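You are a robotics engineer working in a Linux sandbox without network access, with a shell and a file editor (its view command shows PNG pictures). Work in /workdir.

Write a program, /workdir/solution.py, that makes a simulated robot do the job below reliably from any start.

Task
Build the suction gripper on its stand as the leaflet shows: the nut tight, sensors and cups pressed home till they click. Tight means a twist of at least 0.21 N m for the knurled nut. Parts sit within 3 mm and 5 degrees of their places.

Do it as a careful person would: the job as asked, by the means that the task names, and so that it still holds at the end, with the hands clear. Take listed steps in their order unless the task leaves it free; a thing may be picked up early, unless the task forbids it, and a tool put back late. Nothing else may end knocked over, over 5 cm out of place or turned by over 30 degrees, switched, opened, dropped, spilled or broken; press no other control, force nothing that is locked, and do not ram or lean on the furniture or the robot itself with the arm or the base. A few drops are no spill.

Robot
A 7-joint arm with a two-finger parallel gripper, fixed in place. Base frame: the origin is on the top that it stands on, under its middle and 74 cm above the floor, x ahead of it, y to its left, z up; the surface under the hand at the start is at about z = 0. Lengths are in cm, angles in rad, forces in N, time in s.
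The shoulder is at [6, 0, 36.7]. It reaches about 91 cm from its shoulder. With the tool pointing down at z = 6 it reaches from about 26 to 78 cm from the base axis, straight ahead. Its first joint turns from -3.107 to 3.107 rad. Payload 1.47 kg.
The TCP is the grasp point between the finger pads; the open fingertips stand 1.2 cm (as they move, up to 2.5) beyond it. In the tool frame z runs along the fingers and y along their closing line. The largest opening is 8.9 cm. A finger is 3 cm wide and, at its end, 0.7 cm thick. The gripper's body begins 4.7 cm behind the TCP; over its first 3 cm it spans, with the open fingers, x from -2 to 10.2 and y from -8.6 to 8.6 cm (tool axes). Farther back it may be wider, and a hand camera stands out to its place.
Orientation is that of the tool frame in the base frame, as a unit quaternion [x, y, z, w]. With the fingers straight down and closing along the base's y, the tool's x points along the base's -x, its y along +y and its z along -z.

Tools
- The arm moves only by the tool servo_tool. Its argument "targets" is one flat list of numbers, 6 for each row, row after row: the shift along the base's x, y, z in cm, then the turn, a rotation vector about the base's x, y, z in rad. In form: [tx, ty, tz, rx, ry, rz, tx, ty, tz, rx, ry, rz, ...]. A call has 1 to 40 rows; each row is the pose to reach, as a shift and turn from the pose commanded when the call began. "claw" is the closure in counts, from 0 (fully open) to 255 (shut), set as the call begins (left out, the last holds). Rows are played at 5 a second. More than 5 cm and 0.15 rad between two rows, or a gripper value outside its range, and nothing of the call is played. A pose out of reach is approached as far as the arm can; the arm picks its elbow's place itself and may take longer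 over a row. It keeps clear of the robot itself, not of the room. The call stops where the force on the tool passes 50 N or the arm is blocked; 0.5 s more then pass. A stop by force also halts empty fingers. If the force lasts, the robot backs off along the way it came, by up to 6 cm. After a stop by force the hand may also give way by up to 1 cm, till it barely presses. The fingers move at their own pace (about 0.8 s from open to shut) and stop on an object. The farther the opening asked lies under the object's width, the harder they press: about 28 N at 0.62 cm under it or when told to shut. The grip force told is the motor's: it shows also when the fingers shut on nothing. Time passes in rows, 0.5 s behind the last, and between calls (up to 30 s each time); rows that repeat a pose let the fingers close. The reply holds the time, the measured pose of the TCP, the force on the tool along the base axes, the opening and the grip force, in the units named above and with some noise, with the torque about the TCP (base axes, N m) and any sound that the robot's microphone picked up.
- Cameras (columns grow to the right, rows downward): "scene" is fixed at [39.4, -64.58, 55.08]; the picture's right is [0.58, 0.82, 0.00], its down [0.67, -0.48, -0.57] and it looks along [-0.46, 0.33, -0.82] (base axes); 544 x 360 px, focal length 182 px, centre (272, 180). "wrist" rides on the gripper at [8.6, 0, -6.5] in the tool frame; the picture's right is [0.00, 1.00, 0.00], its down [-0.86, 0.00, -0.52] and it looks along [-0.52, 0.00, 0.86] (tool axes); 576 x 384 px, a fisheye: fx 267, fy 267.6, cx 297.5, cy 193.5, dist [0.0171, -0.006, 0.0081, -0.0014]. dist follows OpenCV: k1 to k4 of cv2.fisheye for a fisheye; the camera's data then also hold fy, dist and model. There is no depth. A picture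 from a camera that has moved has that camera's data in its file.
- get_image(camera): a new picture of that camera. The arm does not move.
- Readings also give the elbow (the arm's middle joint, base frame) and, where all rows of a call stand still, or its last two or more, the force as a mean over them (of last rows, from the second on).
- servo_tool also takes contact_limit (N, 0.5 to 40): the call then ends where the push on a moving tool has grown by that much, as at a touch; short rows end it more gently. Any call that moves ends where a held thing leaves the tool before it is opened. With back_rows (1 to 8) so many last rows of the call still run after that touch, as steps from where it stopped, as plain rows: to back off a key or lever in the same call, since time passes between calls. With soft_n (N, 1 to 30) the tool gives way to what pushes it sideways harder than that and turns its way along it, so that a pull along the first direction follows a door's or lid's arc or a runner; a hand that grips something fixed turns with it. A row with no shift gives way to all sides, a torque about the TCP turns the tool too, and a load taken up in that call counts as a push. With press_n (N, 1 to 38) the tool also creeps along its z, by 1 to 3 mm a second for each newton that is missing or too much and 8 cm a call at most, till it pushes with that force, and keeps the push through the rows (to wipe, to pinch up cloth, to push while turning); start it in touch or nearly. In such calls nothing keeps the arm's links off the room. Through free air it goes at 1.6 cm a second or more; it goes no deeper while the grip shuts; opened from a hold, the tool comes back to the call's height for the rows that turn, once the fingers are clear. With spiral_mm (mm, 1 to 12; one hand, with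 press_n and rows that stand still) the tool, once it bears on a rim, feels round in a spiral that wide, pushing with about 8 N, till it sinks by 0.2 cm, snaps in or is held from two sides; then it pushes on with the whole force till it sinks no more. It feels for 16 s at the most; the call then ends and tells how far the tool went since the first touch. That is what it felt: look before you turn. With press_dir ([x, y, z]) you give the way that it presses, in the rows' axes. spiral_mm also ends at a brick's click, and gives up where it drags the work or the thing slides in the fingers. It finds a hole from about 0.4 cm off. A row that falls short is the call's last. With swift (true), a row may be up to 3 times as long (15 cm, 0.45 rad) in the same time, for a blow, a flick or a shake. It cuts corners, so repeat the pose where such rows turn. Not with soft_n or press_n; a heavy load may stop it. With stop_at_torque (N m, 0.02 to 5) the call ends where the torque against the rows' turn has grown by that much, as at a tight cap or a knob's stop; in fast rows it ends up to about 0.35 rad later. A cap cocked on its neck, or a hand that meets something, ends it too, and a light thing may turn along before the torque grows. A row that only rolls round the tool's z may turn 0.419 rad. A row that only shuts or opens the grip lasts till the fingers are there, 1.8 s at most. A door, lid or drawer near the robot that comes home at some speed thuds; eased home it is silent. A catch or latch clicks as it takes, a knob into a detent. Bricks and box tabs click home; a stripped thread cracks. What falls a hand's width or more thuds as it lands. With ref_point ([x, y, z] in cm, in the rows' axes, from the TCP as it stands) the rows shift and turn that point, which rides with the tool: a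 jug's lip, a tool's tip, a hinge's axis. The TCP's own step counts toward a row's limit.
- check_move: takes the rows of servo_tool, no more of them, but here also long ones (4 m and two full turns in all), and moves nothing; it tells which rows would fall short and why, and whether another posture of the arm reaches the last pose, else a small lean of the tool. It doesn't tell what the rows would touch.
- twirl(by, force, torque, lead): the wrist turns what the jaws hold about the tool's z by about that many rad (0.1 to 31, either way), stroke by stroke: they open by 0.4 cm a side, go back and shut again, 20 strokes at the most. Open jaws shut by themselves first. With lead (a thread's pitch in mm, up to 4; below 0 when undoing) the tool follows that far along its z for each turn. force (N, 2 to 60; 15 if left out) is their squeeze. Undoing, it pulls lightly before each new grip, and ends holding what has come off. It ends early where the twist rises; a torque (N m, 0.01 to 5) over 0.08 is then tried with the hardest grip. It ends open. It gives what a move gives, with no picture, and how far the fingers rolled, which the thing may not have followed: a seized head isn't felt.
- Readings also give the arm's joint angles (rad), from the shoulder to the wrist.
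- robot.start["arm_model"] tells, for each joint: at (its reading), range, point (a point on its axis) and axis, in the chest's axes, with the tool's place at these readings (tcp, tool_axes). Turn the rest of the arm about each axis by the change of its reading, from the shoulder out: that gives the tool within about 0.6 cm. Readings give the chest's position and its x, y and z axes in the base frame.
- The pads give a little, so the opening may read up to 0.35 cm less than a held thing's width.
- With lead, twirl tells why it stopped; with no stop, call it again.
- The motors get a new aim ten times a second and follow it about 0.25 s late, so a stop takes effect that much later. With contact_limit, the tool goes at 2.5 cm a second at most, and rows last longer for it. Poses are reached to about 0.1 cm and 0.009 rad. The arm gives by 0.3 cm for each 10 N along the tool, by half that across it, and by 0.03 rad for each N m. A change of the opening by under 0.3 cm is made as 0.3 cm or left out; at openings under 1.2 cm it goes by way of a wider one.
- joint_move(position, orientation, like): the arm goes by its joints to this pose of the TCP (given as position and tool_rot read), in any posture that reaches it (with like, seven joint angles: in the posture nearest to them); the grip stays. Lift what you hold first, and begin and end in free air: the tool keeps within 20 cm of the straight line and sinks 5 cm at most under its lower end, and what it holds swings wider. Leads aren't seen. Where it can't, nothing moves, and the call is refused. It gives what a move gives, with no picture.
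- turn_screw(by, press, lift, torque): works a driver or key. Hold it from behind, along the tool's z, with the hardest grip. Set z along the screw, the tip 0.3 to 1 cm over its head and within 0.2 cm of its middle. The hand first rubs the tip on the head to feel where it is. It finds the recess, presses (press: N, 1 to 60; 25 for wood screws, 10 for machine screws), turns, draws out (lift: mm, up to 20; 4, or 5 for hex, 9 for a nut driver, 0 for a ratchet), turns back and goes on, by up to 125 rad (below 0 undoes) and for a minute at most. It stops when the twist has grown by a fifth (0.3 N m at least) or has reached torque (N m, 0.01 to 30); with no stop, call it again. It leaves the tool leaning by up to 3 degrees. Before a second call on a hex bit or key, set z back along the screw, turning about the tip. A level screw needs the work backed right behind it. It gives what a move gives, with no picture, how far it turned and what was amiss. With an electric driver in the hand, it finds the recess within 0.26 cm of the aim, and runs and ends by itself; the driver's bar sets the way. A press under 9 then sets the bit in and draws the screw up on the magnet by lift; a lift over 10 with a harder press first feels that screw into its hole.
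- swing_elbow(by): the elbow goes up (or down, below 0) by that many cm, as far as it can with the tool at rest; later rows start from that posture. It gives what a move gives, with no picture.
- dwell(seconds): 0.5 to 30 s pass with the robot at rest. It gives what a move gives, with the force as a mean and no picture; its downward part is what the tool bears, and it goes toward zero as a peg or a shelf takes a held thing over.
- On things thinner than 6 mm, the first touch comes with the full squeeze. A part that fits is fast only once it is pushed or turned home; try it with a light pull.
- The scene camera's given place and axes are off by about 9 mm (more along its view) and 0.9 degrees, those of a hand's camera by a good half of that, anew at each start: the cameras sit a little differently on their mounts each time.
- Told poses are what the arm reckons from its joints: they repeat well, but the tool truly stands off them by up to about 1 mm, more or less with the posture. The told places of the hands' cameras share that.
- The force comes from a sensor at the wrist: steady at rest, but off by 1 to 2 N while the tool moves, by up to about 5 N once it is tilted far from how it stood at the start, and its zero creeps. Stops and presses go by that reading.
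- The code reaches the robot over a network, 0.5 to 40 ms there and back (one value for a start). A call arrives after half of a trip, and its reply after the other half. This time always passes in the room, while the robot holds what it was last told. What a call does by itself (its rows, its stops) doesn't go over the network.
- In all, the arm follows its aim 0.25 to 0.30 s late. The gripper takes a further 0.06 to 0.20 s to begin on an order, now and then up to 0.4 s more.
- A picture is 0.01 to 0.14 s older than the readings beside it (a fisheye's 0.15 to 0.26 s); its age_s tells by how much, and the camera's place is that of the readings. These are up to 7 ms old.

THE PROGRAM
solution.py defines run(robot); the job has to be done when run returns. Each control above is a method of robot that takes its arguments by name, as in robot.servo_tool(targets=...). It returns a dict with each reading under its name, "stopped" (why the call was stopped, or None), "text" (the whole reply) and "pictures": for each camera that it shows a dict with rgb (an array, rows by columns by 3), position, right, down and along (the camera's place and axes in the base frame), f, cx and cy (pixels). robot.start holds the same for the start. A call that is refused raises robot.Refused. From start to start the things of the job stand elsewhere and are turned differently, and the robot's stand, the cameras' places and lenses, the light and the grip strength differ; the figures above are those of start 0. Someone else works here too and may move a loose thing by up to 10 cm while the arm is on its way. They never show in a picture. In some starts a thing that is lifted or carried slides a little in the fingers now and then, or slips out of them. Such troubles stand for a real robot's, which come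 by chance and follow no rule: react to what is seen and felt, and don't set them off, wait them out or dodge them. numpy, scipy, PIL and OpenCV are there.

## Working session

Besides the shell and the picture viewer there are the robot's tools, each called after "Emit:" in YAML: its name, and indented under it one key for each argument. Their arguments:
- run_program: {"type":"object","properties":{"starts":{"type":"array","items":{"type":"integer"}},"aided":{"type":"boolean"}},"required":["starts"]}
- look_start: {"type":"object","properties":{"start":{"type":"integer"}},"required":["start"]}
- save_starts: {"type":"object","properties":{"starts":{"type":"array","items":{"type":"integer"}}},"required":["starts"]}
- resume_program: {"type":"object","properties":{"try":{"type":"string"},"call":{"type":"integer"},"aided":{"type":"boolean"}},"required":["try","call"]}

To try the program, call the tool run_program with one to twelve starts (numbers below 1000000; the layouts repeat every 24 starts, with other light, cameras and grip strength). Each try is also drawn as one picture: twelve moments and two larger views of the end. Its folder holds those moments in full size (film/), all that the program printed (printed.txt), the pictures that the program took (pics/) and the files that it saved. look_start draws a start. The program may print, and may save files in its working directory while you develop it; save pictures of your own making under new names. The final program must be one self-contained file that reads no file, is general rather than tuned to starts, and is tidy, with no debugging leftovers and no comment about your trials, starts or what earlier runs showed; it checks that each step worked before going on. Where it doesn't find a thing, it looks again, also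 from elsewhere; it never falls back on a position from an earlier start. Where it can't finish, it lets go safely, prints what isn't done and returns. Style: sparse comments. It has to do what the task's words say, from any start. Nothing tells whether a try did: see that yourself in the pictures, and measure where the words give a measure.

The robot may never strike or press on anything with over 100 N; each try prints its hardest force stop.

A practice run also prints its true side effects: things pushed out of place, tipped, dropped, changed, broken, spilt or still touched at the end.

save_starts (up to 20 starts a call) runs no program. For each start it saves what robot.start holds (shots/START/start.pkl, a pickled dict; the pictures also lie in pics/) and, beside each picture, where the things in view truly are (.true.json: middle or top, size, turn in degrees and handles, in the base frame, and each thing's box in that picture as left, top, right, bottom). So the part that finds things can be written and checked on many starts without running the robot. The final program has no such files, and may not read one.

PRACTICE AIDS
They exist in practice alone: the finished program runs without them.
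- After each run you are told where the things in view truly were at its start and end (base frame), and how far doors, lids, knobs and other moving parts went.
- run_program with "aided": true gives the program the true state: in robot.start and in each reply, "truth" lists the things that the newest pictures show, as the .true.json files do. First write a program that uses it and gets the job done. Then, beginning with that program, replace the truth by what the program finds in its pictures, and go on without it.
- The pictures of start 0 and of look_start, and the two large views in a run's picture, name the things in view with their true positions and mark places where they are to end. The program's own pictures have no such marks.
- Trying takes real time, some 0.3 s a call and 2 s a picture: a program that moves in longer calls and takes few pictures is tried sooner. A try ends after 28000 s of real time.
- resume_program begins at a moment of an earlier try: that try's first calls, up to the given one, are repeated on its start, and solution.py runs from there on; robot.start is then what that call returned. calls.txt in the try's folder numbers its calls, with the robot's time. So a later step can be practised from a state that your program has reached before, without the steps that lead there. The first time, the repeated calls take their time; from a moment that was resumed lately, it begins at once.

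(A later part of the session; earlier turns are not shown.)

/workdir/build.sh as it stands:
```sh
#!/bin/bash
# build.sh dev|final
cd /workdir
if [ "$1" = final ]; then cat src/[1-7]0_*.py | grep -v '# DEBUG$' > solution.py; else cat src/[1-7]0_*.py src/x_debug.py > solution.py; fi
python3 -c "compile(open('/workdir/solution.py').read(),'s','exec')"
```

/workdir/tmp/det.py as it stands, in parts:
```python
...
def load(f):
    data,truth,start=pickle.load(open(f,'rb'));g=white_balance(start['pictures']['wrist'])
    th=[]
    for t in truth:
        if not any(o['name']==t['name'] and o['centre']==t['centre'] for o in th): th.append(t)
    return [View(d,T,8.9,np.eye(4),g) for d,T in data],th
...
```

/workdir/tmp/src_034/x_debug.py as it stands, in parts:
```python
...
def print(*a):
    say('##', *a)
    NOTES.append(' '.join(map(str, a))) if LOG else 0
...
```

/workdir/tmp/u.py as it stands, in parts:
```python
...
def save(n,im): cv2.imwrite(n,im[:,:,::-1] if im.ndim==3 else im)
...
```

View /workdir/tmp/mblk.png

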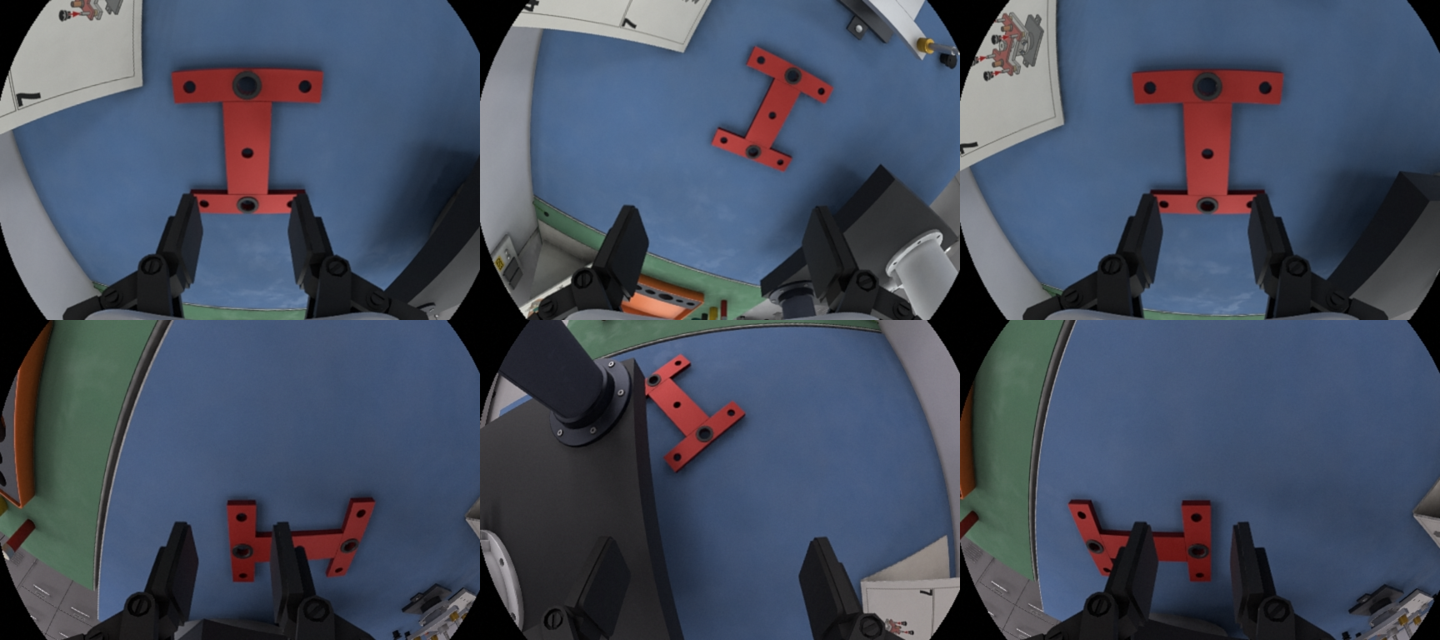

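```bash
cd /workdir; python3 - <<'E'
import glob
for s,ks in ((81,(245,258)),(75,(234,243))):
    calls=[l.split() for l in open(f'runs/040_start{s}/calls.txt')]
    gi=[c for c in calls if c[-1]=='get_image']
    fs=sorted(glob.glob(f'runs/040_start{s}/pics/*wrist.png'))
    fs=[f for f in fs if not f.endswith('000_wrist.png')]
    print(s,len(gi),len(fs))
    ns=[int(c[0]) for c,f in zip(gi,fs) if int(f[-13:-10]) in ks]
    print(ns)
    print('; '.join(' '.join(c) for c in calls[ns[0]-1:ns[-1]]))
E
cat tmp/resume.sh; ls runs/040_start81
```

```text
81 92 92
[212, 224]
212 303.5 s get_image; 213 306.1 s servo_tool; 214 308.2 s servo_tool; 215 310.1 s servo_tool; 216 311.0 s servo_tool; 217 311.9 s servo_tool; 218 313.1 s servo_tool; 219 314.4 s servo_tool; 220 316.0 s servo_tool; 221 317.4 s servo_tool; 222 320.6 s servo_tool; 223 321.7 s servo_tool; 224 321.7 s get_image
75 86 86
[202, 210]
202 295.2 s get_image; 203 299.0 s servo_tool; 204 299.9 s servo_tool; 205 301.5 s servo_tool; 206 302.8 s servo_tool; 207 304.2 s servo_tool; 208 305.6 s servo_tool; 209 306.7 s servo_tool; 210 306.7 s get_image
#!/bin/bash
# resume.sh run n [python statements to run instead of build; b = builder]
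cd /workdir; ./build.sh dev
cat >> solution.py <<F

def run(robot):
    D = '/workdir/runs/$1/'
    p, sv = pickle.load(open(D + 'v$2.pkl', 'rb')), pickle.load(open(D + 'survey0.pkl', 'rb'))
    o = robot.dwell(seconds=0.5)
    robot = Spy(robot)
    robot.start = {**sv[2], **{k: v for k, v in o.items() if k != 'pictures'}}
    b = Builder(robot)
    w, st, B = b.world, p[6], lambda x: x and Body(*x)
    b.arm.mount, b.arm.gains = p[3], p[4]
    w.stand = B(st['stand']); w.find_bounds([View(d, t, 8.9, p[3], p[4]) for d, t in sv[0]])
    w.holder, w.leaflet = B(st['holder']), B(st['leaflet'])
    w.loose, w.mounted = [B(x) for x in st['loose']], {k: B(x) for k, x in st['mounted'].items()}
    if st['held']:
        b.arm.held = B(st['held']); b.arm.hold = inv(p[1]) @ b.arm.held.T
    def go(n=30):
        for _ in range(n):
            if b.to_do: b.persist(lambda: b.mount(b.to_do[0]))
    try:
$(echo "${3:-go()}" | sed 's/^/        /')
    except Mishap as m:
        print('Giving up', m)
    b.finish(); print([s[0] for s in b.to_do]); debug_end(b)
F
calls.txt
film
film.png
pics
printed.txt
solution.py
```

```bash
cd /workdir; cat > solution.py <<'E'
def run(robot):
    s = robot.start
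    print(s['text'][:900])
    print(s['stopped'], s['position'], s['ft_force'], s['torque'], s['joint angles'])
    r = robot.get_image(camera='wrist')
    r = robot.get_image(camera='scene')
E
```

```text
(no output)
```

Emit:
resume_program:
  try: "040_start81"
  call: 215
  aided: true

```text
start 81: the program ran to its end; ended at 310 s after 2 calls; force stops 0; side effects: vg guide is still touched; picture: runs/041_start81/film.png
truly, at the start (base frame, cm): carrier frame middle [13.3, 30.3, 1.2], turned 3.0 degrees; guide frame middle [-7.3, 28.5, 0.5], turned 31.0 degrees; cup stem middle [33.5, 34.9, 3.2], turned -99.0 degrees; cup stem middle [26.7, 37.6, 3.2], turned 49.0 degrees; cup stem middle [37.2, 20.4, 3.2], turned 57.0 degrees; cup stem middle [41.7, 32.0, 3.2], turned 140.0 degrees; suction cup middle [50.6, 11.7, 1.1], turned 148.0 degrees; suction cup middle [43.0, 25.8, 1.1], turned -141.0 degrees; suction cup middle [41.4, 12.4, 1.1], turned -76.0 degrees; suction cup middle [70.8, 33.4, 1.1], turned -78.0 degrees; board sensor middle [62.4, 13.4, 2.0], turned 152.0 degrees; board sensor middle [58.7, 41.7, 2.0], turned -99.0 degrees; knurled nut middle [63.5, 29.8, 2.4], turned -13.0 degrees; parts holder middle [56.0, 25.5, 0.8], turned 0.0 degrees
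truly, at the end (base frame, cm): carrier frame middle [33.0, 26.5, 7.4], turned 0.0 degrees; guide frame middle [-12.9, 23.8, 0.5], turned 31.0 degrees; cup stem middle [27.5, 22.3, 9.5], turned -148.0 degrees; cup stem middle [27.5, 30.8, 9.5], turned 10.0 degrees; cup stem middle [38.5, 22.3, 9.5], turned 24.0 degrees; cup stem middle [38.6, 30.7, 9.5], turned 97.0 degrees; suction cup middle [50.6, 11.7, 1.1], turned 148.0 degrees; suction cup middle [50.9, -6.4, 1.1], turned 180.0 degrees; suction cup middle [41.4, 12.4, 1.1], turned -76.0 degrees; suction cup middle [70.8, 33.4, 1.1], turned -78.0 degrees; board sensor middle [62.4, 13.4, 2.0], turned 152.0 degrees; board sensor middle [58.7, 41.7, 2.0], turned -99.0 degrees; knurled nut middle [63.5, 29.8, 2.4], turned -13.0 degrees
t: 310.1
position: [-14.16, 29.15, 3.18]
tool_rot: [0.491, 0.871, 0.004, -0.001]
ft_force: [0.5, -1.1, 2.2]
torque: [0.08, 0.07, 0.01]
width: 3.89
grasp_force: 0.1
joint angles: [1.773, 0.461, 0.253, 2.569, -0.782, 0.166, 0.66]
elbow: [1.21, 17.0, 60.7]
joints allow a turn about the tool's z of: [0.524, -2.443]
chest position: [0.01, 0.0, 36.72]
chest axes: [[1.0, 0.0, 0.0], [0.0, 1.0, 0.0], [0.0, 0.0, 1.0]]
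stopped in row 6: the force on the tool changed by as much as was asked; the commanded pose now lies on the row's line, as far along as the tool got
stopped in row 6: the force on the tool changed by as much as was asked; the commanded pose now lies on the row's line, as far along as the tool got [-14.16, 29.15, 3.18] [0.5, -1.1, 2.2] [0.08, 0.07, 0.01] [1.773, 0.461, 0.253, 2.569, -0.782, 0.166, 0.66]
```

```bash
cd /workdir; cp tmp/final_b.py solution.py; md5sum solution.py; ls runs | tail -2
```

```text
72570ee459d26885a9184068eec88aeb  solution.py
040_start81
041_start81
```

Emit:
run_program:
  starts: [480012,731558,256790,913415,64234,555551,127687,842211,390150,18773,677705,204049]
  aided: false

```text
start 480012: the program ran to its end; ended at 1074 s after 622 calls; force stops 0; side effects: none; picture: runs/042_start480012/film.png
truly, at the start (base frame, cm): carrier frame middle [32.1, -14.3, 1.2], turned 103.0 degrees; guide frame middle [23.7, 5.6, 0.5], turned -62.0 degrees; cup stem middle [17.5, -30.7, 3.2], turned 121.0 degrees; cup stem middle [18.9, -43.5, 3.2], turned 13.0 degrees; cup stem middle [40.7, -58.4, 3.2], turned -117.0 degrees; suction cup middle [19.9, -38.1, 1.1], turned 76.0 degrees; suction cup middle [17.6, -71.2, 1.1], turned -167.0 degrees; suction cup middle [24.5, -72.8, 1.1], turned -47.0 degrees; suction cup middle [27.1, -38.1, 2.1], turned 24.0 degrees; board sensor middle [38.7, -35.8, 2.0], turned 68.0 degrees; board sensor middle [-0.4, -60.0, 2.0], turned -152.0 degrees; knurled nut middle [13.2, -45.3, 0.8], turned 25.0 degrees; parts holder middle [25.5, -56.0, 0.8], turned -90.0 degrees
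truly, at the end (base frame, cm): carrier frame middle [26.5, -33.0, 7.4], turned 89.0 degrees; guide frame middle [26.6, -32.9, 9.1], turned -91.0 degrees; cup stem middle [22.4, -27.5, 9.4], turned 101.0 degrees; cup stem middle [30.8, -27.6, 9.4], turned -4.0 degrees; cup stem middle [22.3, -38.5, 9.4], turned -148.0 degrees; suction cup middle [30.8, -27.6, 12.9], turned 142.0 degrees; suction cup middle [22.3, -38.5, 12.9], turned -171.0 degrees; suction cup middle [30.7, -38.6, 12.9], turned -59.0 degrees; suction cup middle [22.4, -27.5, 12.9], turned 25.0 degrees; board sensor middle [26.5, -38.4, 10.4], turned -137.0 degrees; board sensor middle [26.7, -27.4, 10.4], turned -146.0 degrees; knurled nut middle [26.5, -33.0, 10.1], turned -15.0 degrees; leaflet middle [52.4, -33.0, 13.3], turned -90.0 degrees; parts holder middle [25.5, -56.0, 0.8], turned -90.0 degrees
the sensor slipped out; trying again
a place is out of reach; trying again
The gripper is built.

start 731558: the program ran to its end; ended at 1103 s after 616 calls; force stops 0; side effects: none; picture: runs/042_start731558/film.png
truly, at the start (base frame, cm): carrier frame middle [18.8, 14.3, 1.2], turned 8.0 degrees; guide frame middle [31.2, 39.9, 0.5], turned -129.0 degrees; cup stem middle [38.0, 5.4, 3.2], turned -21.0 degrees; cup stem middle [18.5, -25.0, 3.2], turned 81.0 degrees; cup stem middle [43.8, -23.1, 3.2], turned 74.0 degrees; cup stem middle [39.0, -3.7, 3.2], turned 175.0 degrees; suction cup middle [32.1, 7.1, 2.1], turned -154.0 degrees; suction cup middle [33.7, -2.7, 2.1], turned -152.0 degrees; suction cup middle [19.0, -33.8, 1.1], turned -9.0 degrees; suction cup middle [18.2, -20.0, 1.1], turned 63.0 degrees; board sensor middle [13.0, -14.2, 2.0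], turned -32.0 degrees; board sensor middle [25.5, -33.4, 2.0], turned 129.0 degrees; knurled nut middle [34.7, -34.4, 0.8], turned 137.0 degrees; parts holder middle [30.5, -21.0, 0.8], turned -90.0 degrees
truly, at the end (base frame, cm): carrier frame middle [31.5, 2.0, 7.4], turned 89.0 degrees; guide frame middle [31.5, 1.9, 9.1], turned -91.0 degrees; cup stem middle [35.6, -3.6, 9.4], turned -122.0 degrees; cup stem middle [27.4, 7.5, 9.4], turned 82.0 degrees; cup stem middle [27.2, -3.4, 9.4], turned 49.0 degrees; suction cup middle [35.6, -3.6, 12.9], turned 47.0 degrees; suction cup middle [35.8, 7.4, 12.9], turned -146.0 degrees; suction cup middle [27.2, -3.4, 12.9], turned -31.0 degrees; suction cup middle [27.4, 7.5, 12.9], turned 61.0 degrees; board sensor middle [31.4, -3.6, 10.4], turned -10.0 degrees; board sensor middle [31.6, 7.4, 10.4], turned 143.0 degrees; knurled nut middle [31.5, 2.0, 10.1], turned 111.0 degrees; leaflet middle [54.4, 4.7, 13.3], turned -95.0 degrees; parts holder middle [30.5, -21.0, 0.8], turned -90.0 degrees
the grip on the carrier failed; trying again
the cup is not in its seat; trying again
the cup is not where it was; trying again
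The gripper is built.

start 256790: the program ran to its end; ended at 887 s after 487 calls; force stops 0; side effects: none; picture: runs/042_start256790/film.png
truly, at the start (base frame, cm): carrier frame middle [18.8, 14.3, 1.2], turned 8.0 degrees; guide frame middle [31.3, 39.9, 0.5], turned -129.0 degrees; cup stem middle [38.0, 5.3, 3.2], turned -21.0 degrees; cup stem middle [18.5, -25.1, 3.2], turned 81.0 degrees; cup stem middle [43.8, -23.1, 3.2], turned 74.0 degrees; cup stem middle [39.0, -3.7, 3.2], turned 175.0 degrees; suction cup middle [32.1, 7.0, 2.1], turned -154.0 degrees; suction cup middle [33.7, -2.7, 2.1], turned -152.0 degrees; suction cup middle [19.0, -33.8, 1.1], turned -9.0 degrees; suction cup middle [18.2, -20.0, 1.1], turned 63.0 degrees; board sensor middle [13.0, -14.2, 2.0], turned -32.0 degrees; board sensor middle [25.5, -33.4, 2.0], turned 129.0 degrees; knurled nut middle [34.7, -34.4, 0.8], turned 137.0 degrees; parts holder middle [30.5, -21.0, 0.8], turned -90.0 degrees; leaflet middle [54.4, 4.6, 13.3], turned -95.0 degrees
truly, at the end (base frame, cm): carrier frame middle [31.5, 2.0, 7.4], turned 90.0 degrees; guide frame middle [31.5, 1.9, 9.1], turned -90.0 degrees; cup stem middle [27.3, -3.5, 9.4], turned -121.0 degrees; cup stem middle [27.3, 7.5, 9.4], turned 82.0 degrees; cup stem middle [35.7, -3.5, 9.4], turned 50.0 degrees; suction cup middle [35.7, -3.5, 12.9], turned 30.0 degrees; suction cup middle [35.7, 7.5, 12.9], turned -148.0 degrees; suction cup middle [27.3, -3.5, 12.9], turned -31.0 degrees; suction cup middle [27.3, 7.5, 12.9], turned 60.0 degrees; board sensor middle [31.5, -3.6, 10.4], turned -9.0 degrees; board sensor middle [31.5, 7.4, 10.4], turned 128.0 degrees; knurled nut middle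 [31.5, 2.0, 10.1], turned 110.0 degrees; leaflet middle [54.4, 4.6, 13.3], turned -95.0 degrees; parts holder middle [30.5, -21.0, 0.8], turned -90.0 degrees
The gripper is built.

start 913415: the program ran to its end; ended at 834 s after 460 calls; force stops 0; side effects: none; picture: runs/042_start913415/film.png
truly, at the start (base frame, cm): carrier frame middle [26.0, 20.0, 1.2], turned -177.0 degrees; guide frame middle [6.2, 40.5, 0.5], turned 10.0 degrees; cup stem middle [30.2, 40.3, 3.2], turned -112.0 degrees; cup stem middle [49.0, 12.0, 3.2], turned 163.0 degrees; cup stem middle [78.5, 16.6, 3.2], turned -85.0 degrees; cup stem middle [65.0, 17.2, 3.2], turned -57.0 degrees; suction cup middle [77.1, 36.4, 1.1], turned -39.0 degrees; suction cup middle [57.2, 37.0, 2.7], turned 5.0 degrees; suction cup middle [38.3, 32.7, 2.1], turned 137.0 degrees; suction cup middle [51.3, 39.8, 1.1], turned 118.0 degrees; board sensor middle [78.3, 42.7, 2.0], turned -179.0 degrees; board sensor middle [57.4, 43.7, 2.0], turned -101.0 degrees; knurled nut middle [49.5, 18.3, 0.8], turned -78.0 degrees
truly, at the end (base frame, cm): carrier frame middle [43.0, 31.5, 7.4], turned -180.0 degrees; guide frame middle [43.0, 31.5, 9.1], turned 0.0 degrees; cup stem middle [37.6, 27.2, 9.4], turned -172.0 degrees; cup stem middle [37.6, 35.7, 9.4], turned 147.0 degrees; cup stem middle [48.6, 35.7, 9.4], turned -98.0 degrees; cup stem middle [48.6, 27.3, 9.4], turned -73.0 degrees; suction cup middle [48.6, 35.7, 12.9], turned -36.0 degrees; suction cup middle [37.6, 27.2, 12.9], turned -32.0 degrees; suction cup middle [37.6, 35.7, 12.9], turned 150.0 degrees; suction cup middle [48.6, 27.3, 12.9], turned 76.0 degrees; board sensor middle [48.5, 31.5,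 10.4], turned 151.0 degrees; board sensor middle [37.5, 31.5, 10.4], turned -126.0 degrees; knurled nut middle [43.0, 31.5, 10.1], turned -147.0 degrees; leaflet middle [43.0, 57.4, 13.3], turned 0.0 degrees; parts holder middle [65.2, 32.4, 0.8], turned -4.0 degrees
The gripper is built.

start 64234: the program ran to its end; ended at 880 s after 475 calls; force stops 0; side effects: none; picture: runs/042_start64234/film.png
truly, at the start (base frame, cm): carrier frame middle [33.9, -5.5, 1.2], turned 77.0 degrees; guide frame middle [21.7, 18.0, 0.5], turned -71.0 degrees; cup stem middle [46.3, -21.0, 3.2], turned 100.0 degrees; cup stem middle [69.0, -10.9, 3.2], turned 105.0 degrees; cup stem middle [52.9, 2.0, 3.2], turned -143.0 degrees; cup stem middle [77.5, -36.5, 3.2], turned 5.0 degrees; suction cup middle [57.5, -10.1, 2.1], turned 175.0 degrees; suction cup middle [66.3, -6.9, 1.1], turned -137.0 degrees; suction cup middle [51.5, -29.2, 1.1], turned -154.0 degrees; suction cup middle [65.4, -24.7, 2.7], turned 131.0 degrees; board sensor middle [51.5, -39.0, 2.0], turned -40.0 degrees; knurled nut middle [74.9, -31.3, 0.8], turned 148.0 degrees; leaflet middle [71.9, 6.8, 13.3], turned -46.0 degrees
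truly, at the end (base frame, cm): carrier frame middle [52.7, -8.1, 7.4], turned -44.0 degrees; guide frame middle [52.6, -8.1, 9.1], turned 136.0 degrees; cup stem middle [45.8, -7.3, 9.4], turned 82.0 degrees; cup stem middle [51.7, -1.3, 9.4], turned 71.0 degrees; cup stem middle [53.7, -14.9, 9.4], turned 168.0 degrees; suction cup middle [59.5, -9.0, 12.9], turned 156.0 degrees; suction cup middle [45.8, -7.3, 12.9], turned -49.0 degrees; suction cup middle [53.7, -15.0, 12.9], turned -168.0 degrees; suction cup middle [51.7, -1.3, 12.9], turned 108.0 degrees; board sensor middle [56.5, -12.0, 10.4], turned -33.0 degrees; board sensor middle [48.6, -4.3, 10.4], turned -44.0 degrees; knurled nut middle [52.7, -8.1, 10.1], turned 105.0 degrees; leaflet middle [71.9, 6.8, 13.3], turned -46.0 degrees; parts holder middle [65.9, -23.7, 0.8], turned -47.0 degrees
The gripper is built.

start 555551: the program ran to its end; ended at 835 s after 476 calls; force stops 0; side effects: none; picture: runs/042_start555551/film.png
truly, at the start (base frame, cm): carrier frame middle [26.0, 20.0, 1.2], turned -177.0 degrees; guide frame middle [6.2, 40.5, 0.5], turned 10.0 degrees; cup stem middle [30.2, 40.3, 3.2], turned -112.0 degrees; cup stem middle [49.0, 12.0, 3.2], turned 163.0 degrees; cup stem middle [78.5, 16.6, 3.2], turned -85.0 degrees; cup stem middle [65.0, 17.2, 3.2], turned -57.0 degrees; suction cup middle [77.1, 36.4, 1.1], turned -39.0 degrees; suction cup middle [57.2, 37.0, 2.7], turned 5.0 degrees; suction cup middle [38.3, 32.7, 2.1], turned 137.0 degrees; suction cup middle [51.3, 39.8, 1.1], turned 118.0 degrees; board sensor middle [78.3, 42.7, 2.0], turned -179.0 degrees; board sensor middle [57.4, 43.7, 2.0], turned -101.0 degrees; knurled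 nut middle [49.5, 18.3, 0.8], turned -78.0 degrees
truly, at the end (base frame, cm): carrier frame middle [43.0, 31.5, 7.4], turned -180.0 degrees; guide frame middle [43.1, 31.5, 9.1], turned 0.0 degrees; cup stem middle [37.6, 27.3, 9.4], turned -171.0 degrees; cup stem middle [48.6, 27.3, 9.4], turned -73.0 degrees; suction cup middle [48.6, 35.7, 12.9], turned -36.0 degrees; suction cup middle [37.6, 27.3, 12.9], turned -31.0 degrees; suction cup middle [37.6, 35.7, 12.9], turned 151.0 degrees; suction cup middle [48.6, 27.3, 12.9], turned 77.0 degrees; board sensor middle [48.6, 31.5, 10.4], turned 148.0 degrees; board sensor middle [37.6, 31.5, 10.4], turned -126.0 degrees; knurled nut middle [43.0, 31.5, 10.1], turned -145.0 degrees; leaflet middle [43.0, 57.4, 13.3], turned 0.0 degrees; parts holder middle [65.2, 32.4, 0.8], turned -4.0 degrees
The gripper is built.

start 127687: the program ran to its end; ended at 836 s after 486 calls; force stops 0; side effects: none; picture: runs/042_start127687/film.png
truly, at the start (base frame, cm): carrier frame middle [31.2, 9.8, 1.2], turned 57.0 degrees; guide frame middle [22.6, -6.0, 0.5], turned 44.0 degrees; cup stem middle [55.0, 19.8, 3.2], turned 66.0 degrees; cup stem middle [41.4, 36.1, 3.2], turned -37.0 degrees; cup stem middle [59.0, 59.9, 3.2], turned -33.0 degrees; cup stem middle [70.9, 24.0, 3.2], turned 116.0 degrees; suction cup middle [45.7, 16.2, 1.1], turned -155.0 degrees; suction cup middle [39.7, 17.2, 1.1], turned -159.0 degrees; suction cup middle [35.6, 33.1, 1.1], turned -145.0 degrees; suction cup middle [72.3, 45.6, 1.1], turned 95.0 degrees; board sensor middle [29.8, 21.9, 2.0], turned -46.0 degrees; board sensor middle [55.6, 26.8, 2.0], turned 93.0 degrees; knurled nut middle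 [63.5, 32.8, 0.8], turned 99.0 degrees; leaflet middle [20.9, 43.4, 13.3], turned 40.0 degrees; parts holder middle [56.9, 43.5, 0.8], turned 45.0 degrees
truly, at the end (base frame, cm): carrier frame middle [39.9, 28.0, 7.4], turned 45.0 degrees; guide frame middle [39.9, 27.8, 9.1], turned 45.0 degrees; cup stem middle [39.0, 21.1, 9.4], turned 89.0 degrees; cup stem middle [33.1, 27.1, 9.4], turned -34.0 degrees; cup stem middle [46.8, 28.8, 9.4], turned 141.0 degrees; suction cup middle [39.0, 21.1, 12.9], turned -132.0 degrees; suction cup middle [33.1, 27.1, 12.9], turned -171.0 degrees; suction cup middle [46.8, 28.8, 12.9], turned 132.0 degrees; suction cup middle [40.9, 34.8, 12.9], turned 105.0 degrees; board sensor middle [43.8, 31.7, 10.4], turned -28.0 degrees; board sensor middle [36.0, 24.0, 10.4], turned 110.0 degrees; knurled nut middle [39.9, 27.9, 10.1], turned 90.0 degrees; leaflet middle [20.9, 43.4, 13.3], turned 40.0 degrees; parts holder middle [56.9, 43.5, 0.8], turned 45.0 degrees
The gripper is built.

start 842211: the program ran to its end; ended at 837 s after 448 calls; force stops 0; side effects: none; picture: runs/042_start842211/film.png
truly, at the start (base frame, cm): carrier frame middle [19.0, 22.0, 1.2], turned -60.0 degrees; guide frame middle [6.9, 39.1, 0.5], turned 5.0 degrees; cup stem middle [34.7, 38.6, 3.2], turned -133.0 degrees; cup stem middle [53.6, 42.1, 3.2], turned 38.0 degrees; cup stem middle [34.2, 44.3, 3.2], turned -80.0 degrees; cup stem middle [39.4, 20.4, 3.2], turned 112.0 degrees; suction cup middle [67.9, 19.5, 1.1], turned -153.0 degrees; suction cup middle [33.9, 15.9, 1.1], turned 138.0 degrees; suction cup middle [41.1, 27.4, 1.1], turned 102.0 degrees; suction cup middle [48.8, 44.8, 1.1],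 turned -89.0 degrees; board sensor middle [22.2, 35.5, 2.0], turned 55.0 degrees; board sensor middle [40.3, 44.5, 2.0], turned 77.0 degrees; knurled nut middle [61.1, 44.8, 0.8], turned 101.0 degrees
truly, at the end (base frame, cm): carrier frame middle [33.0, 31.5, 7.4], turned 0.0 degrees; guide frame middle [33.0, 31.4, 9.1], turned 0.0 degrees; cup stem middle [27.5, 27.3, 9.4], turned 120.0 degrees; cup stem middle [38.5, 27.2, 9.4], turned 80.0 degrees; suction cup middle [38.5, 35.7, 12.9], turned -168.0 degrees; suction cup middle [27.5, 27.3, 12.9], turned 114.0 degrees; suction cup middle [38.5, 27.2, 12.9], turned -170.0 degrees; suction cup middle [27.5, 35.7, 12.9], turned -3.0 degrees; board sensor middle [38.5, 31.4, 10.4], turned -8.0 degrees; board sensor middle [27.5, 31.4, 10.4], turned 55.0 degrees; knurled nut middle [33.0, 31.5, 10.1], turned 32.0 degrees; leaflet middle [33.0, 57.4, 13.3], turned 0.0 degrees; parts holder middle [56.0, 30.5, 0.8], turned 0.0 degrees
the carrier slipped out; trying again
The gripper is built.

start 390150: the program ran to its end; ended at 847 s after 492 calls; force stops 0; side effects: none; picture: runs/042_start390150/film.png
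truly, at the start (base frame, cm): carrier frame middle [20.2, 16.6, 1.2], turned -2.0 degrees; guide frame middle [1.5, 27.5, 0.5], turned 9.0 degrees; cup stem middle [45.8, 34.1, 3.2], turned -59.0 degrees; cup stem middle [45.4, 9.2, 3.2], turned 71.0 degrees; cup stem middle [68.9, 8.2, 3.2], turned 125.0 degrees; cup stem middle [78.4, 29.1, 3.2], turned -125.0 degrees; suction cup middle [63.2, 10.6, 1.1], turned -12.0 degrees; suction cup middle [54.0, 15.0, 1.1], turned -60.0 degrees; suction cup middle [43.4, 22.3, 2.1], turned -7.0 degrees; suction cup middle [41.5, 17.1, 1.1], turned 88.0 degrees; board sensor middle [58.0, 44.3, 2.0], turned -131.0 degrees; board sensor middle [45.0, 28.7, 2.0], turned 116.0 degrees; knurled nut middle [65.7, 22.9, 2.4], turned -170.0 degrees; leaflet middle [30.6, 48.0, 13.3], turned -2.0 degrees; parts holder middle [61.0, 25.5, 0.8], turned 0.0 degrees
truly, at the end (base frame, cm): carrier frame middle [38.0, 26.5, 7.4], turned 0.0 degrees; guide frame middle [38.0, 26.5, 9.1], turned 180.0 degrees; cup stem middle [32.6, 30.7, 9.4], turned -99.0 degrees; cup stem middle [32.5, 22.3, 9.4], turned 56.0 degrees; cup stem middle [43.5, 22.2, 9.4], turned 118.0 degrees; cup stem middle [43.6, 30.7, 9.4], turned -146.0 degrees; suction cup middle [32.6, 30.7, 12.9], turned -22.0 degrees; suction cup middle [32.5, 22.3, 12.9], turned -139.0 degrees; suction cup middle [43.5, 22.2, 12.9], turned 9.0 degrees; suction cup middle [43.6, 30.7, 12.9], turned 63.0 degrees; board sensor middle [32.5, 26.5, 10.4], turned -171.0 degrees; board sensor middle [43.5, 26.5, 10.4], turned 79.0 degrees; knurled nut middle [38.0, 26.5, 10.1], turned 139.0 degrees; leaflet middle [30.6, 48.0, 13.3], turned -2.0 degrees; parts holder middle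 [61.0, 25.5, 0.8], turned 0.0 degrees
The gripper is built.

start 18773: the program ran to its end; ended at 845 s after 484 calls; force stops 0; side effects: none; picture: runs/042_start18773/film.png
truly, at the start (base frame, cm): carrier frame middle [33.6, 10.1, 1.2], turned 127.0 degrees; guide frame middle [20.4, 29.6, 0.5], turned 92.0 degrees; cup stem middle [52.3, 8.1, 3.2], turned -95.0 degrees; cup stem middle [72.1, 44.6, 3.2], turned 73.0 degrees; cup stem middle [72.6, 14.3, 3.2], turned -70.0 degrees; cup stem middle [49.3, 16.2, 3.2], turned -74.0 degrees; suction cup middle [68.0, 34.9, 1.1], turned -96.0 degrees; suction cup middle [42.5, 36.1, 1.1], turned 167.0 degrees; suction cup middle [50.0, 30.4, 1.1], turned 90.0 degrees; suction cup middle [57.9, 11.6, 1.1], turned 96.0 degrees; board sensor middle [62.3, 12.4, 2.0], turned 126.0 degrees; board sensor middle [58.9, -1.5, 2.0], turned 45.0 degrees; knurled nut middle [77.2, 14.4, 0.8], turned 123.0 degrees; parts holder middle [66.0, 25.5, 0.8], turned 0.0 degrees
truly, at the end (base frame, cm): carrier frame middle [43.0, 26.5, 7.4], turned 179.0 degrees; guide frame middle [42.9, 26.5, 9.1], turned -1.0 degrees; cup stem middle [37.6, 30.8, 9.4], turned -105.0 degrees; cup stem middle [48.5, 22.2, 9.4], turned -82.0 degrees; cup stem middle [37.5, 22.4, 9.4], turned -95.0 degrees; suction cup middle [48.6, 30.6, 12.9], turned 174.0 degrees; suction cup middle [37.5, 22.4, 12.9], turned 167.0 degrees; suction cup middle [37.6, 30.8, 12.9], turned 73.0 degrees; suction cup middle [48.5, 22.2, 12.9], turned 147.0 degrees; board sensor middle [37.4, 26.6, 10.4], turned 113.0 degrees; board sensor middle [48.4, 26.5, 10.4], turned 54.0 degrees; knurled nut middle [43.0, 26.5, 10.1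], turned 78.0 degrees; leaflet middle [39.1, 50.7, 13.3], turned -1.0 degrees; parts holder middle [66.0, 25.5, 0.8], turned 0.0 degrees
the grip on the cup failed; trying again
The gripper is built.

start 677705: the program ran to its end; ended at 822 s after 488 calls; force stops 0; side effects: none; picture: runs/042_start677705/film.png
truly, at the start (base frame, cm): carrier frame middle [24.0, -11.6, 1.2], turned -3.0 degrees; guide frame middle [15.6, -26.4, 0.5], turned 4.0 degrees; cup stem middle [49.4, -19.5, 3.2], turned -11.0 degrees; cup stem middle [83.5, -8.9, 3.2], turned -120.0 degrees; cup stem middle [63.5, -0.1, 3.2], turned -49.0 degrees; cup stem middle [51.3, -4.5, 3.2], turned 129.0 degrees; suction cup middle [62.1, -10.7, 2.7], turned -179.0 degrees; suction cup middle [78.2, -23.5, 1.1], turned 38.0 degrees; suction cup middle [40.4, -21.9, 1.1], turned 3.0 degrees; suction cup middle [68.1, -28.2, 1.1], turned 41.0 degrees; board sensor middle [49.3, -38.9, 2.0], turned 77.0 degrees; board sensor middle [71.9, -35.2, 2.0], turned -22.0 degrees; knurled nut middle [49.1, -28.9, 0.8], turned 169.0 degrees
truly, at the end (base frame, cm): carrier frame middle [43.0, -13.5, 7.4], turned 0.0 degrees; guide frame middle [43.0, -13.5, 9.1], turned -1.0 degrees; cup stem middle [37.5, -17.7, 9.4], turned 12.0 degrees; cup stem middle [48.6, -9.3, 9.4], turned -114.0 degrees; cup stem middle [48.5, -17.8, 9.4], turned -52.0 degrees; cup stem middle [37.6, -9.3, 9.4], turned 149.0 degrees; suction cup middle [37.5, -17.7, 12.9], turned -168.0 degrees; suction cup middle [48.6, -9.3, 12.9], turned 102.0 degrees; suction cup middle [37.6, -9.3, 12.9], turned 36.0 degrees; suction cup middle [48.5, -17.8, 12.9], turned 63.0 degrees; board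 sensor middle [37.5, -13.5, 10.4], turned 120.0 degrees; board sensor middle [48.5, -13.6, 10.4], turned 7.0 degrees; knurled nut middle [43.0, -13.5, 10.1], turned 175.0 degrees; leaflet middle [44.9, 12.7, 13.3], turned 1.0 degrees; parts holder middle [66.0, -14.5, 0.8], turned 0.0 degrees
the cup is not where it was; trying again
The gripper is built.

start 204049: the program ran to its end; ended at 1151 s after 667 calls; force stops 0; side effects: none; picture: runs/042_start204049/film.png
truly, at the start (base frame, cm): carrier frame middle [25.1, 26.7, 1.2], turned 2.0 degrees; guide frame middle [28.9, 8.9, 0.5], turned -73.0 degrees; cup stem middle [35.2, 25.9, 3.2], turned 136.0 degrees; cup stem middle [82.3, 33.3, 3.2], turned 176.0 degrees; cup stem middle [70.7, 3.3, 3.2], turned 3.0 degrees; cup stem middle [57.2, 32.0, 3.2], turned 72.0 degrees; suction cup middle [52.5, 16.0, 1.1], turned -113.0 degrees; suction cup middle [47.3, 28.2, 1.1], turned 69.0 degrees; suction cup middle [72.4, 9.6, 1.1], turned -177.0 degrees; board sensor middle [41.1, 29.5, 2.0], turned -15.0 degrees; board sensor middle [65.1, 32.1, 2.0], turned 17.0 degrees; knurled nut middle [46.1, 13.5, 0.8], turned 77.0 degrees
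truly, at the end (base frame, cm): carrier frame middle [48.0, 21.5, 7.4], turned 0.0 degrees; guide frame middle [48.0, 21.4, 9.1], turned 180.0 degrees; cup stem middle [53.6, 17.2, 9.4], turned -124.0 degrees; cup stem middle [42.6, 25.7, 9.4], turned 0.0 degrees; cup stem middle [42.6, 17.3, 9.4], turned 38.0 degrees; suction cup middle [42.6, 25.7, 12.9], turned -85.0 degrees; suction cup middle [42.6, 17.3, 12.9], turned -36.0 degrees; suction cup middle [53.6, 25.7, 12.9], turned -164.0 degrees; suction cup middle [53.6, 17.2, 12.9], turned 83.0 degrees; board sensor middle [42.5, 21.4, 10.4], turned -56.0 degrees; board sensor middle [53.5, 21.4, 10.4], turned -11.0 degrees; knurled nut middle [48.0, 21.5, 10.1], turned -48.0 degrees; leaflet middle [48.0, 47.4, 13.3], turned 0.0 degrees; parts holder middle [66.7, 18.2, 0.8], turned 3.0 degrees
the nut slipped out; trying again
the stem slipped out; trying again
the stem slipped out; trying again
the stem slipped out; trying again
The gripper is built.
```

```bash
cd /workdir; python3 - <<'E'
import glob,json,numpy as np
s=204049
calls=[l.split() for l in open(f'runs/042_start{s}/calls.txt')]
gi=[c for c in calls if c[-1]=='get_image']
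fs=[f for f in sorted(glob.glob(f'runs/042_start{s}/pics/*wrist.json')) if not f.endswith('000_wrist.json')]
for c,f in zip(gi,fs):
    if not 100<float(c[1])<620: continue
    d=json.load(open(f)); p=np.array(d['position']);a=np.array(d['along']); hit=p-a*p[2]/a[2]
    print(f[-14:-11],c[0],int(float(c[1])),np.round(hit[:2]).astype(int).tolist(),int(p[2]),end=' | ')
E
```

```text
079 65 104 [59, 0] 17 | 086 71 112 [60, 0] 16 | 094 77 124 [47, 28] 16 | 098 81 130 [47, 32] 9 | 104 86 137 [50, -5] 16 | 111 92 145 [50, -5] 16 | 116 96 154 [46, 12] 16 | 121 100 160 [45, 17] 9 | 131 109 173 [57, -3] 26 | 135 112 177 [53, -10] 26 | 138 115 181 [58, -15] 26 | 143 119 195 [24, 27] 16 | 152 127 207 [43, 22] 21 | 162 136 222 [44, 22] 20 | 168 141 227 [33, 24] 19 | 172 145 233 [36, 27] 12 | 180 152 241 [37, 21] 26 | 183 155 245 [38, 14] 26 | 186 158 249 [45, 13] 26 | 191 162 258 [55, 31] 19 | 195 166 264 [58, 33] 12 | 201 171 270 [38, 17] 21 | 207 177 278 [37, 17] 23 | 211 181 283 [68, 3] 19 | 216 185 288 [72, 4] 12 | 221 190 295 [38, 26] 21 | 228 196 303 [37, 26] 23 | 233 201 311 [37, 24] 20 | 238 205 320 [29, 21] 21 | 241 208 326 [37, 15] 21 | 249 215 341 [36, 22] 13 | 255 221 354 [17, -3] 10 | 262 227 362 [19, -4] 10 | 266 231 366 [46, -12] 19 | 270 235 372 [50, -13] 12 | 274 239 377 [49, 18] 21 | 282 246 385 [48, 17] 23 | 286 250 392 [87, 36] 23 | 290 254 398 [86, 35] 15 | 296 259 406 [54, -15] 23 | 302 265 413 [54, -15] 21 | 307 270 418 [46, -12] 19 | 312 274 424 [50, -14] 12 | 320 282 435 [52, 22] 26 | 323 285 439 [50, 14] 26 | 328 289 444 [56, 10] 26 | 332 293 456 [58, 14] 18 | 338 299 464 [54, 16] 10 | 345 305 474 [48, -13] 18 | 351 311 482 [48, -13] 18 | 354 314 486 [49, -8] 21 | 357 317 492 [46, -18] 21 | 362 321 498 [38, -10] 10 | 366 325 504 [53, -14] 3 | 374 333 516 [51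, -10] 26 | 377 336 520 [44, -13] 26 | 381 339 524 [45, -20] 26 | 386 344 534 [59, -17] 20 | 391 349 541 [54, -9] 21 | 394 352 547 [49, -18] 21 | 402 359 560 [56, -15] 13 | 407 364 569 [27, -7] 11 | 413 370 577 [31, -7] 10 | 417 374 580 [46, -12] 19 | 422 378 586 [50, -14] 12 | 427 383 593 [49, 26] 21 | 434 390 602 [48, 26] 23 | 437 393 606 [43, 30] 29 | 440 396 612 [48, 12] 29 | 445 400 616 [29, 8] 16 | 
```

```bash
cd /workdir; python3 - <<'E'
from PIL import Image
ks=[168,172,186,307,312,323,338,351,362,366,377,402]
M=Image.new('RGB',(4*420,3*280))
for i,k in enumerate(ks):
    M.paste(Image.open(f'runs/042_start204049/pics/{k:03d}_wrist.png').convert('RGB').resize((420,280)),((i%4)*420,(i//4)*280))
M.save('tmp/mslip.png')
E
```

```text
(no output)
```

View /workdir/tmp/mslip.png

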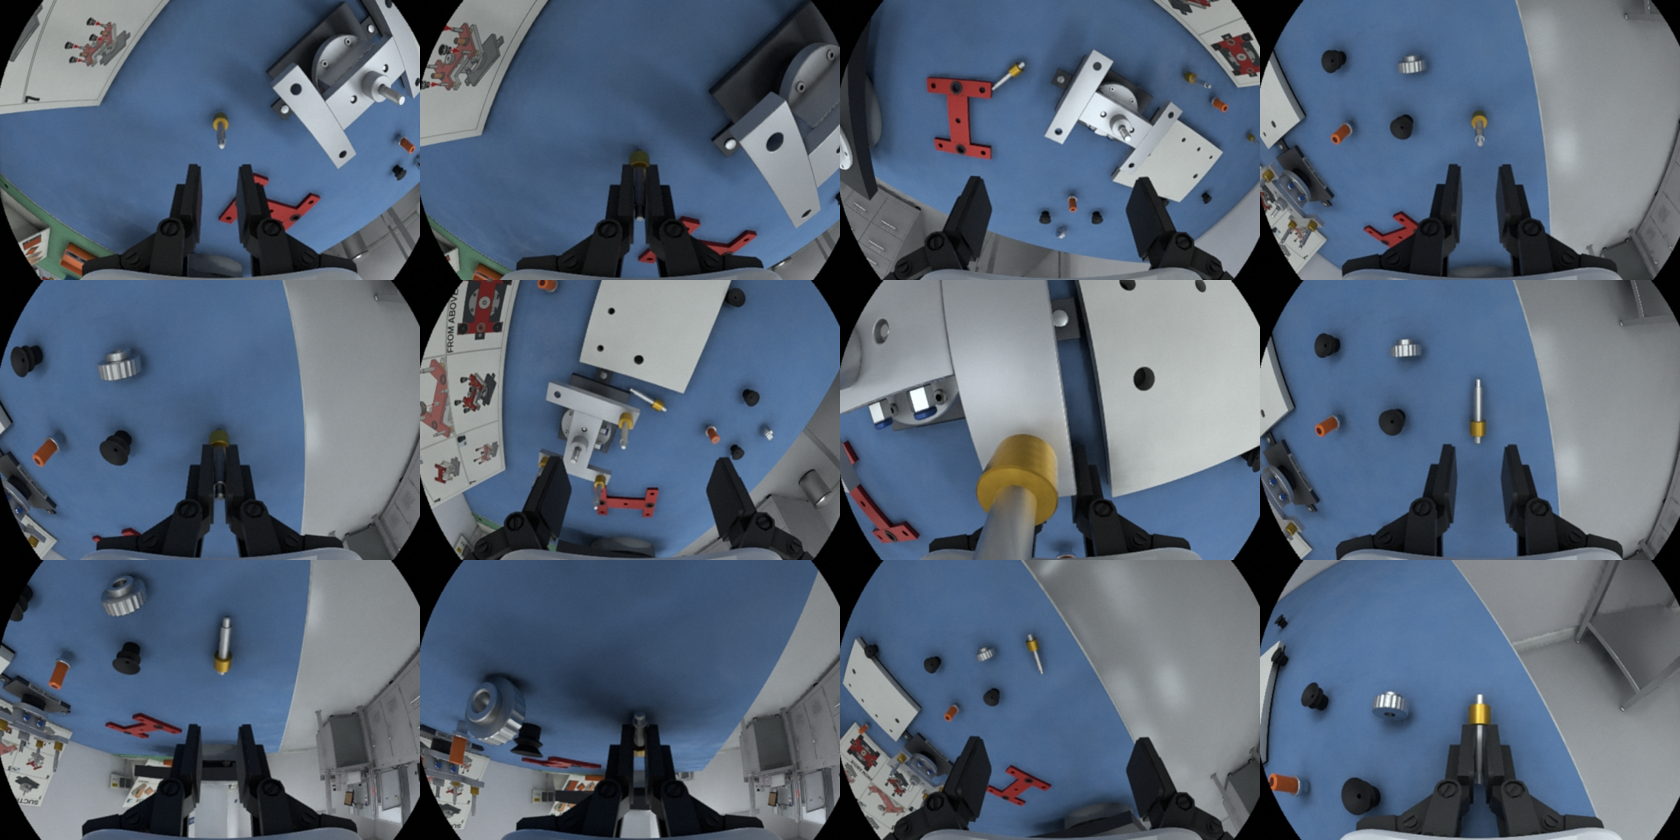

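```bash
cd /workdir; grep -n "def \|^class " src/60_plan.py src/40_world.py; sed -n '/def spots/,/def aside/p' src/60_plan.py; sed -n '/def find_bounds/,/def find_frames/p' src/40_world.py
```

```text
src/60_plan.py:21:class Grasp:
src/60_plan.py:32:def lean_in_hand(tool, part):
src/60_plan.py:37:def pinched(part, tool, width):
src/60_plan.py:44:def pinches(part):
src/60_plan.py:60:def stations(way):
src/60_plan.py:66:class Planner:
src/60_plan.py:67:    def __init__(self, world, chain):
src/60_plan.py:70:    def grasps(self, part, straight=False):
src/60_plan.py:94:    def ways(self, tool, rise):
src/60_plan.py:104:    def free_way(self, part, tool, opening, width, touching=()):
src/60_plan.py:110:        def open_gap(T):
src/60_plan.py:115:        def passing(*at):
src/60_plan.py:139:    def cheapest(self, part, options):
src/60_plan.py:161:    def set_down(self, part, hold, width, at, turn, pitch):
src/60_plan.py:169:    def place(self, part, grasp, pitch, cache):
src/60_plan.py:191:    def direct(self, part):
src/60_plan.py:195:    def aside(self, part, upright_only=False):
src/60_plan.py:214:    def pushes(self, part):
src/60_plan.py:219:        def room(shift):
src/60_plan.py:229:    def stroke(self, part):
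src/60_plan.py:235:        def clear(tool):
src/60_plan.py:259:    def over(self, part, hold, seat, hover):
src/40_world.py:12:class World:
src/40_world.py:15:    def __init__(self):
src/40_world.py:21:    def things(self):
src/40_world.py:25:    def parts(self):
src/40_world.py:28:    def lacking(self, kind):
src/40_world.py:31:    def floor(self, P, below):
src/40_world.py:43:    def find_bounds(self, views):
src/40_world.py:56:    def find_frames(self, views):
src/40_world.py:57:        def value(frame):
src/40_world.py:82:    def find_seated(self, kind, seat, views):
src/40_world.py:94:    def find_small(self, views, below=2.0):
src/40_world.py:123:    def has_left(self, body, views):
src/40_world.py:129:    def confirms(self, part, views, afresh=False):
src/40_world.py:151:    def forget(self, part):
src/40_world.py:156:    def update(self, views, seats):
src/40_world.py:158:        def stays(body):
src/40_world.py:178:    def distinct(self, parts):
src/40_world.py:185:    def fits(self, part):
src/40_world.py:189:    def trust(self, part):
src/40_world.py:194:    def is_free(self, point, margin):
src/40_world.py:197:    def is_bare(self, at, view, held):
src/40_world.py:207:    def free_spots(self, part, count=4):
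src/40_world.py:228:    def clearance(self, tool, width, links=(), load=None, skip=()):
    def find_bounds(self, views):
        """The leaflet, the bare table, and walls at its back and far end."""
        frame = self.stand.T
        self.leaflet = find_leaflet(frame, views)
        self.table = Map(frame, (-70, 80), (-60, 50), 1.0, views)
        bare = cv2.morphologyEx(np.uint8(self.table.layer(SOLID, 0, 1) < 0.35), cv2.MORPH_OPEN, np.ones((3, 3)))
        labels = ndimage.label(bare)[0]
        self.bare = labels == np.bincount(labels[labels > 0], minlength=1).argmax()
        x, y = self.table.x[self.bare], self.table.y[self.bare]
        self.extent = min(x.min(), -45), max(x.max(), 45), min(y.min(), -25), max(y.max(), 27)
        self.walls = [Body('wall', frame @ pose(self.extent[1] * X)),
                      Body('wall', frame @ pose(self.extent[3] * Y, np.pi / 2 * Z))]

    def find_frames(self, views):
```

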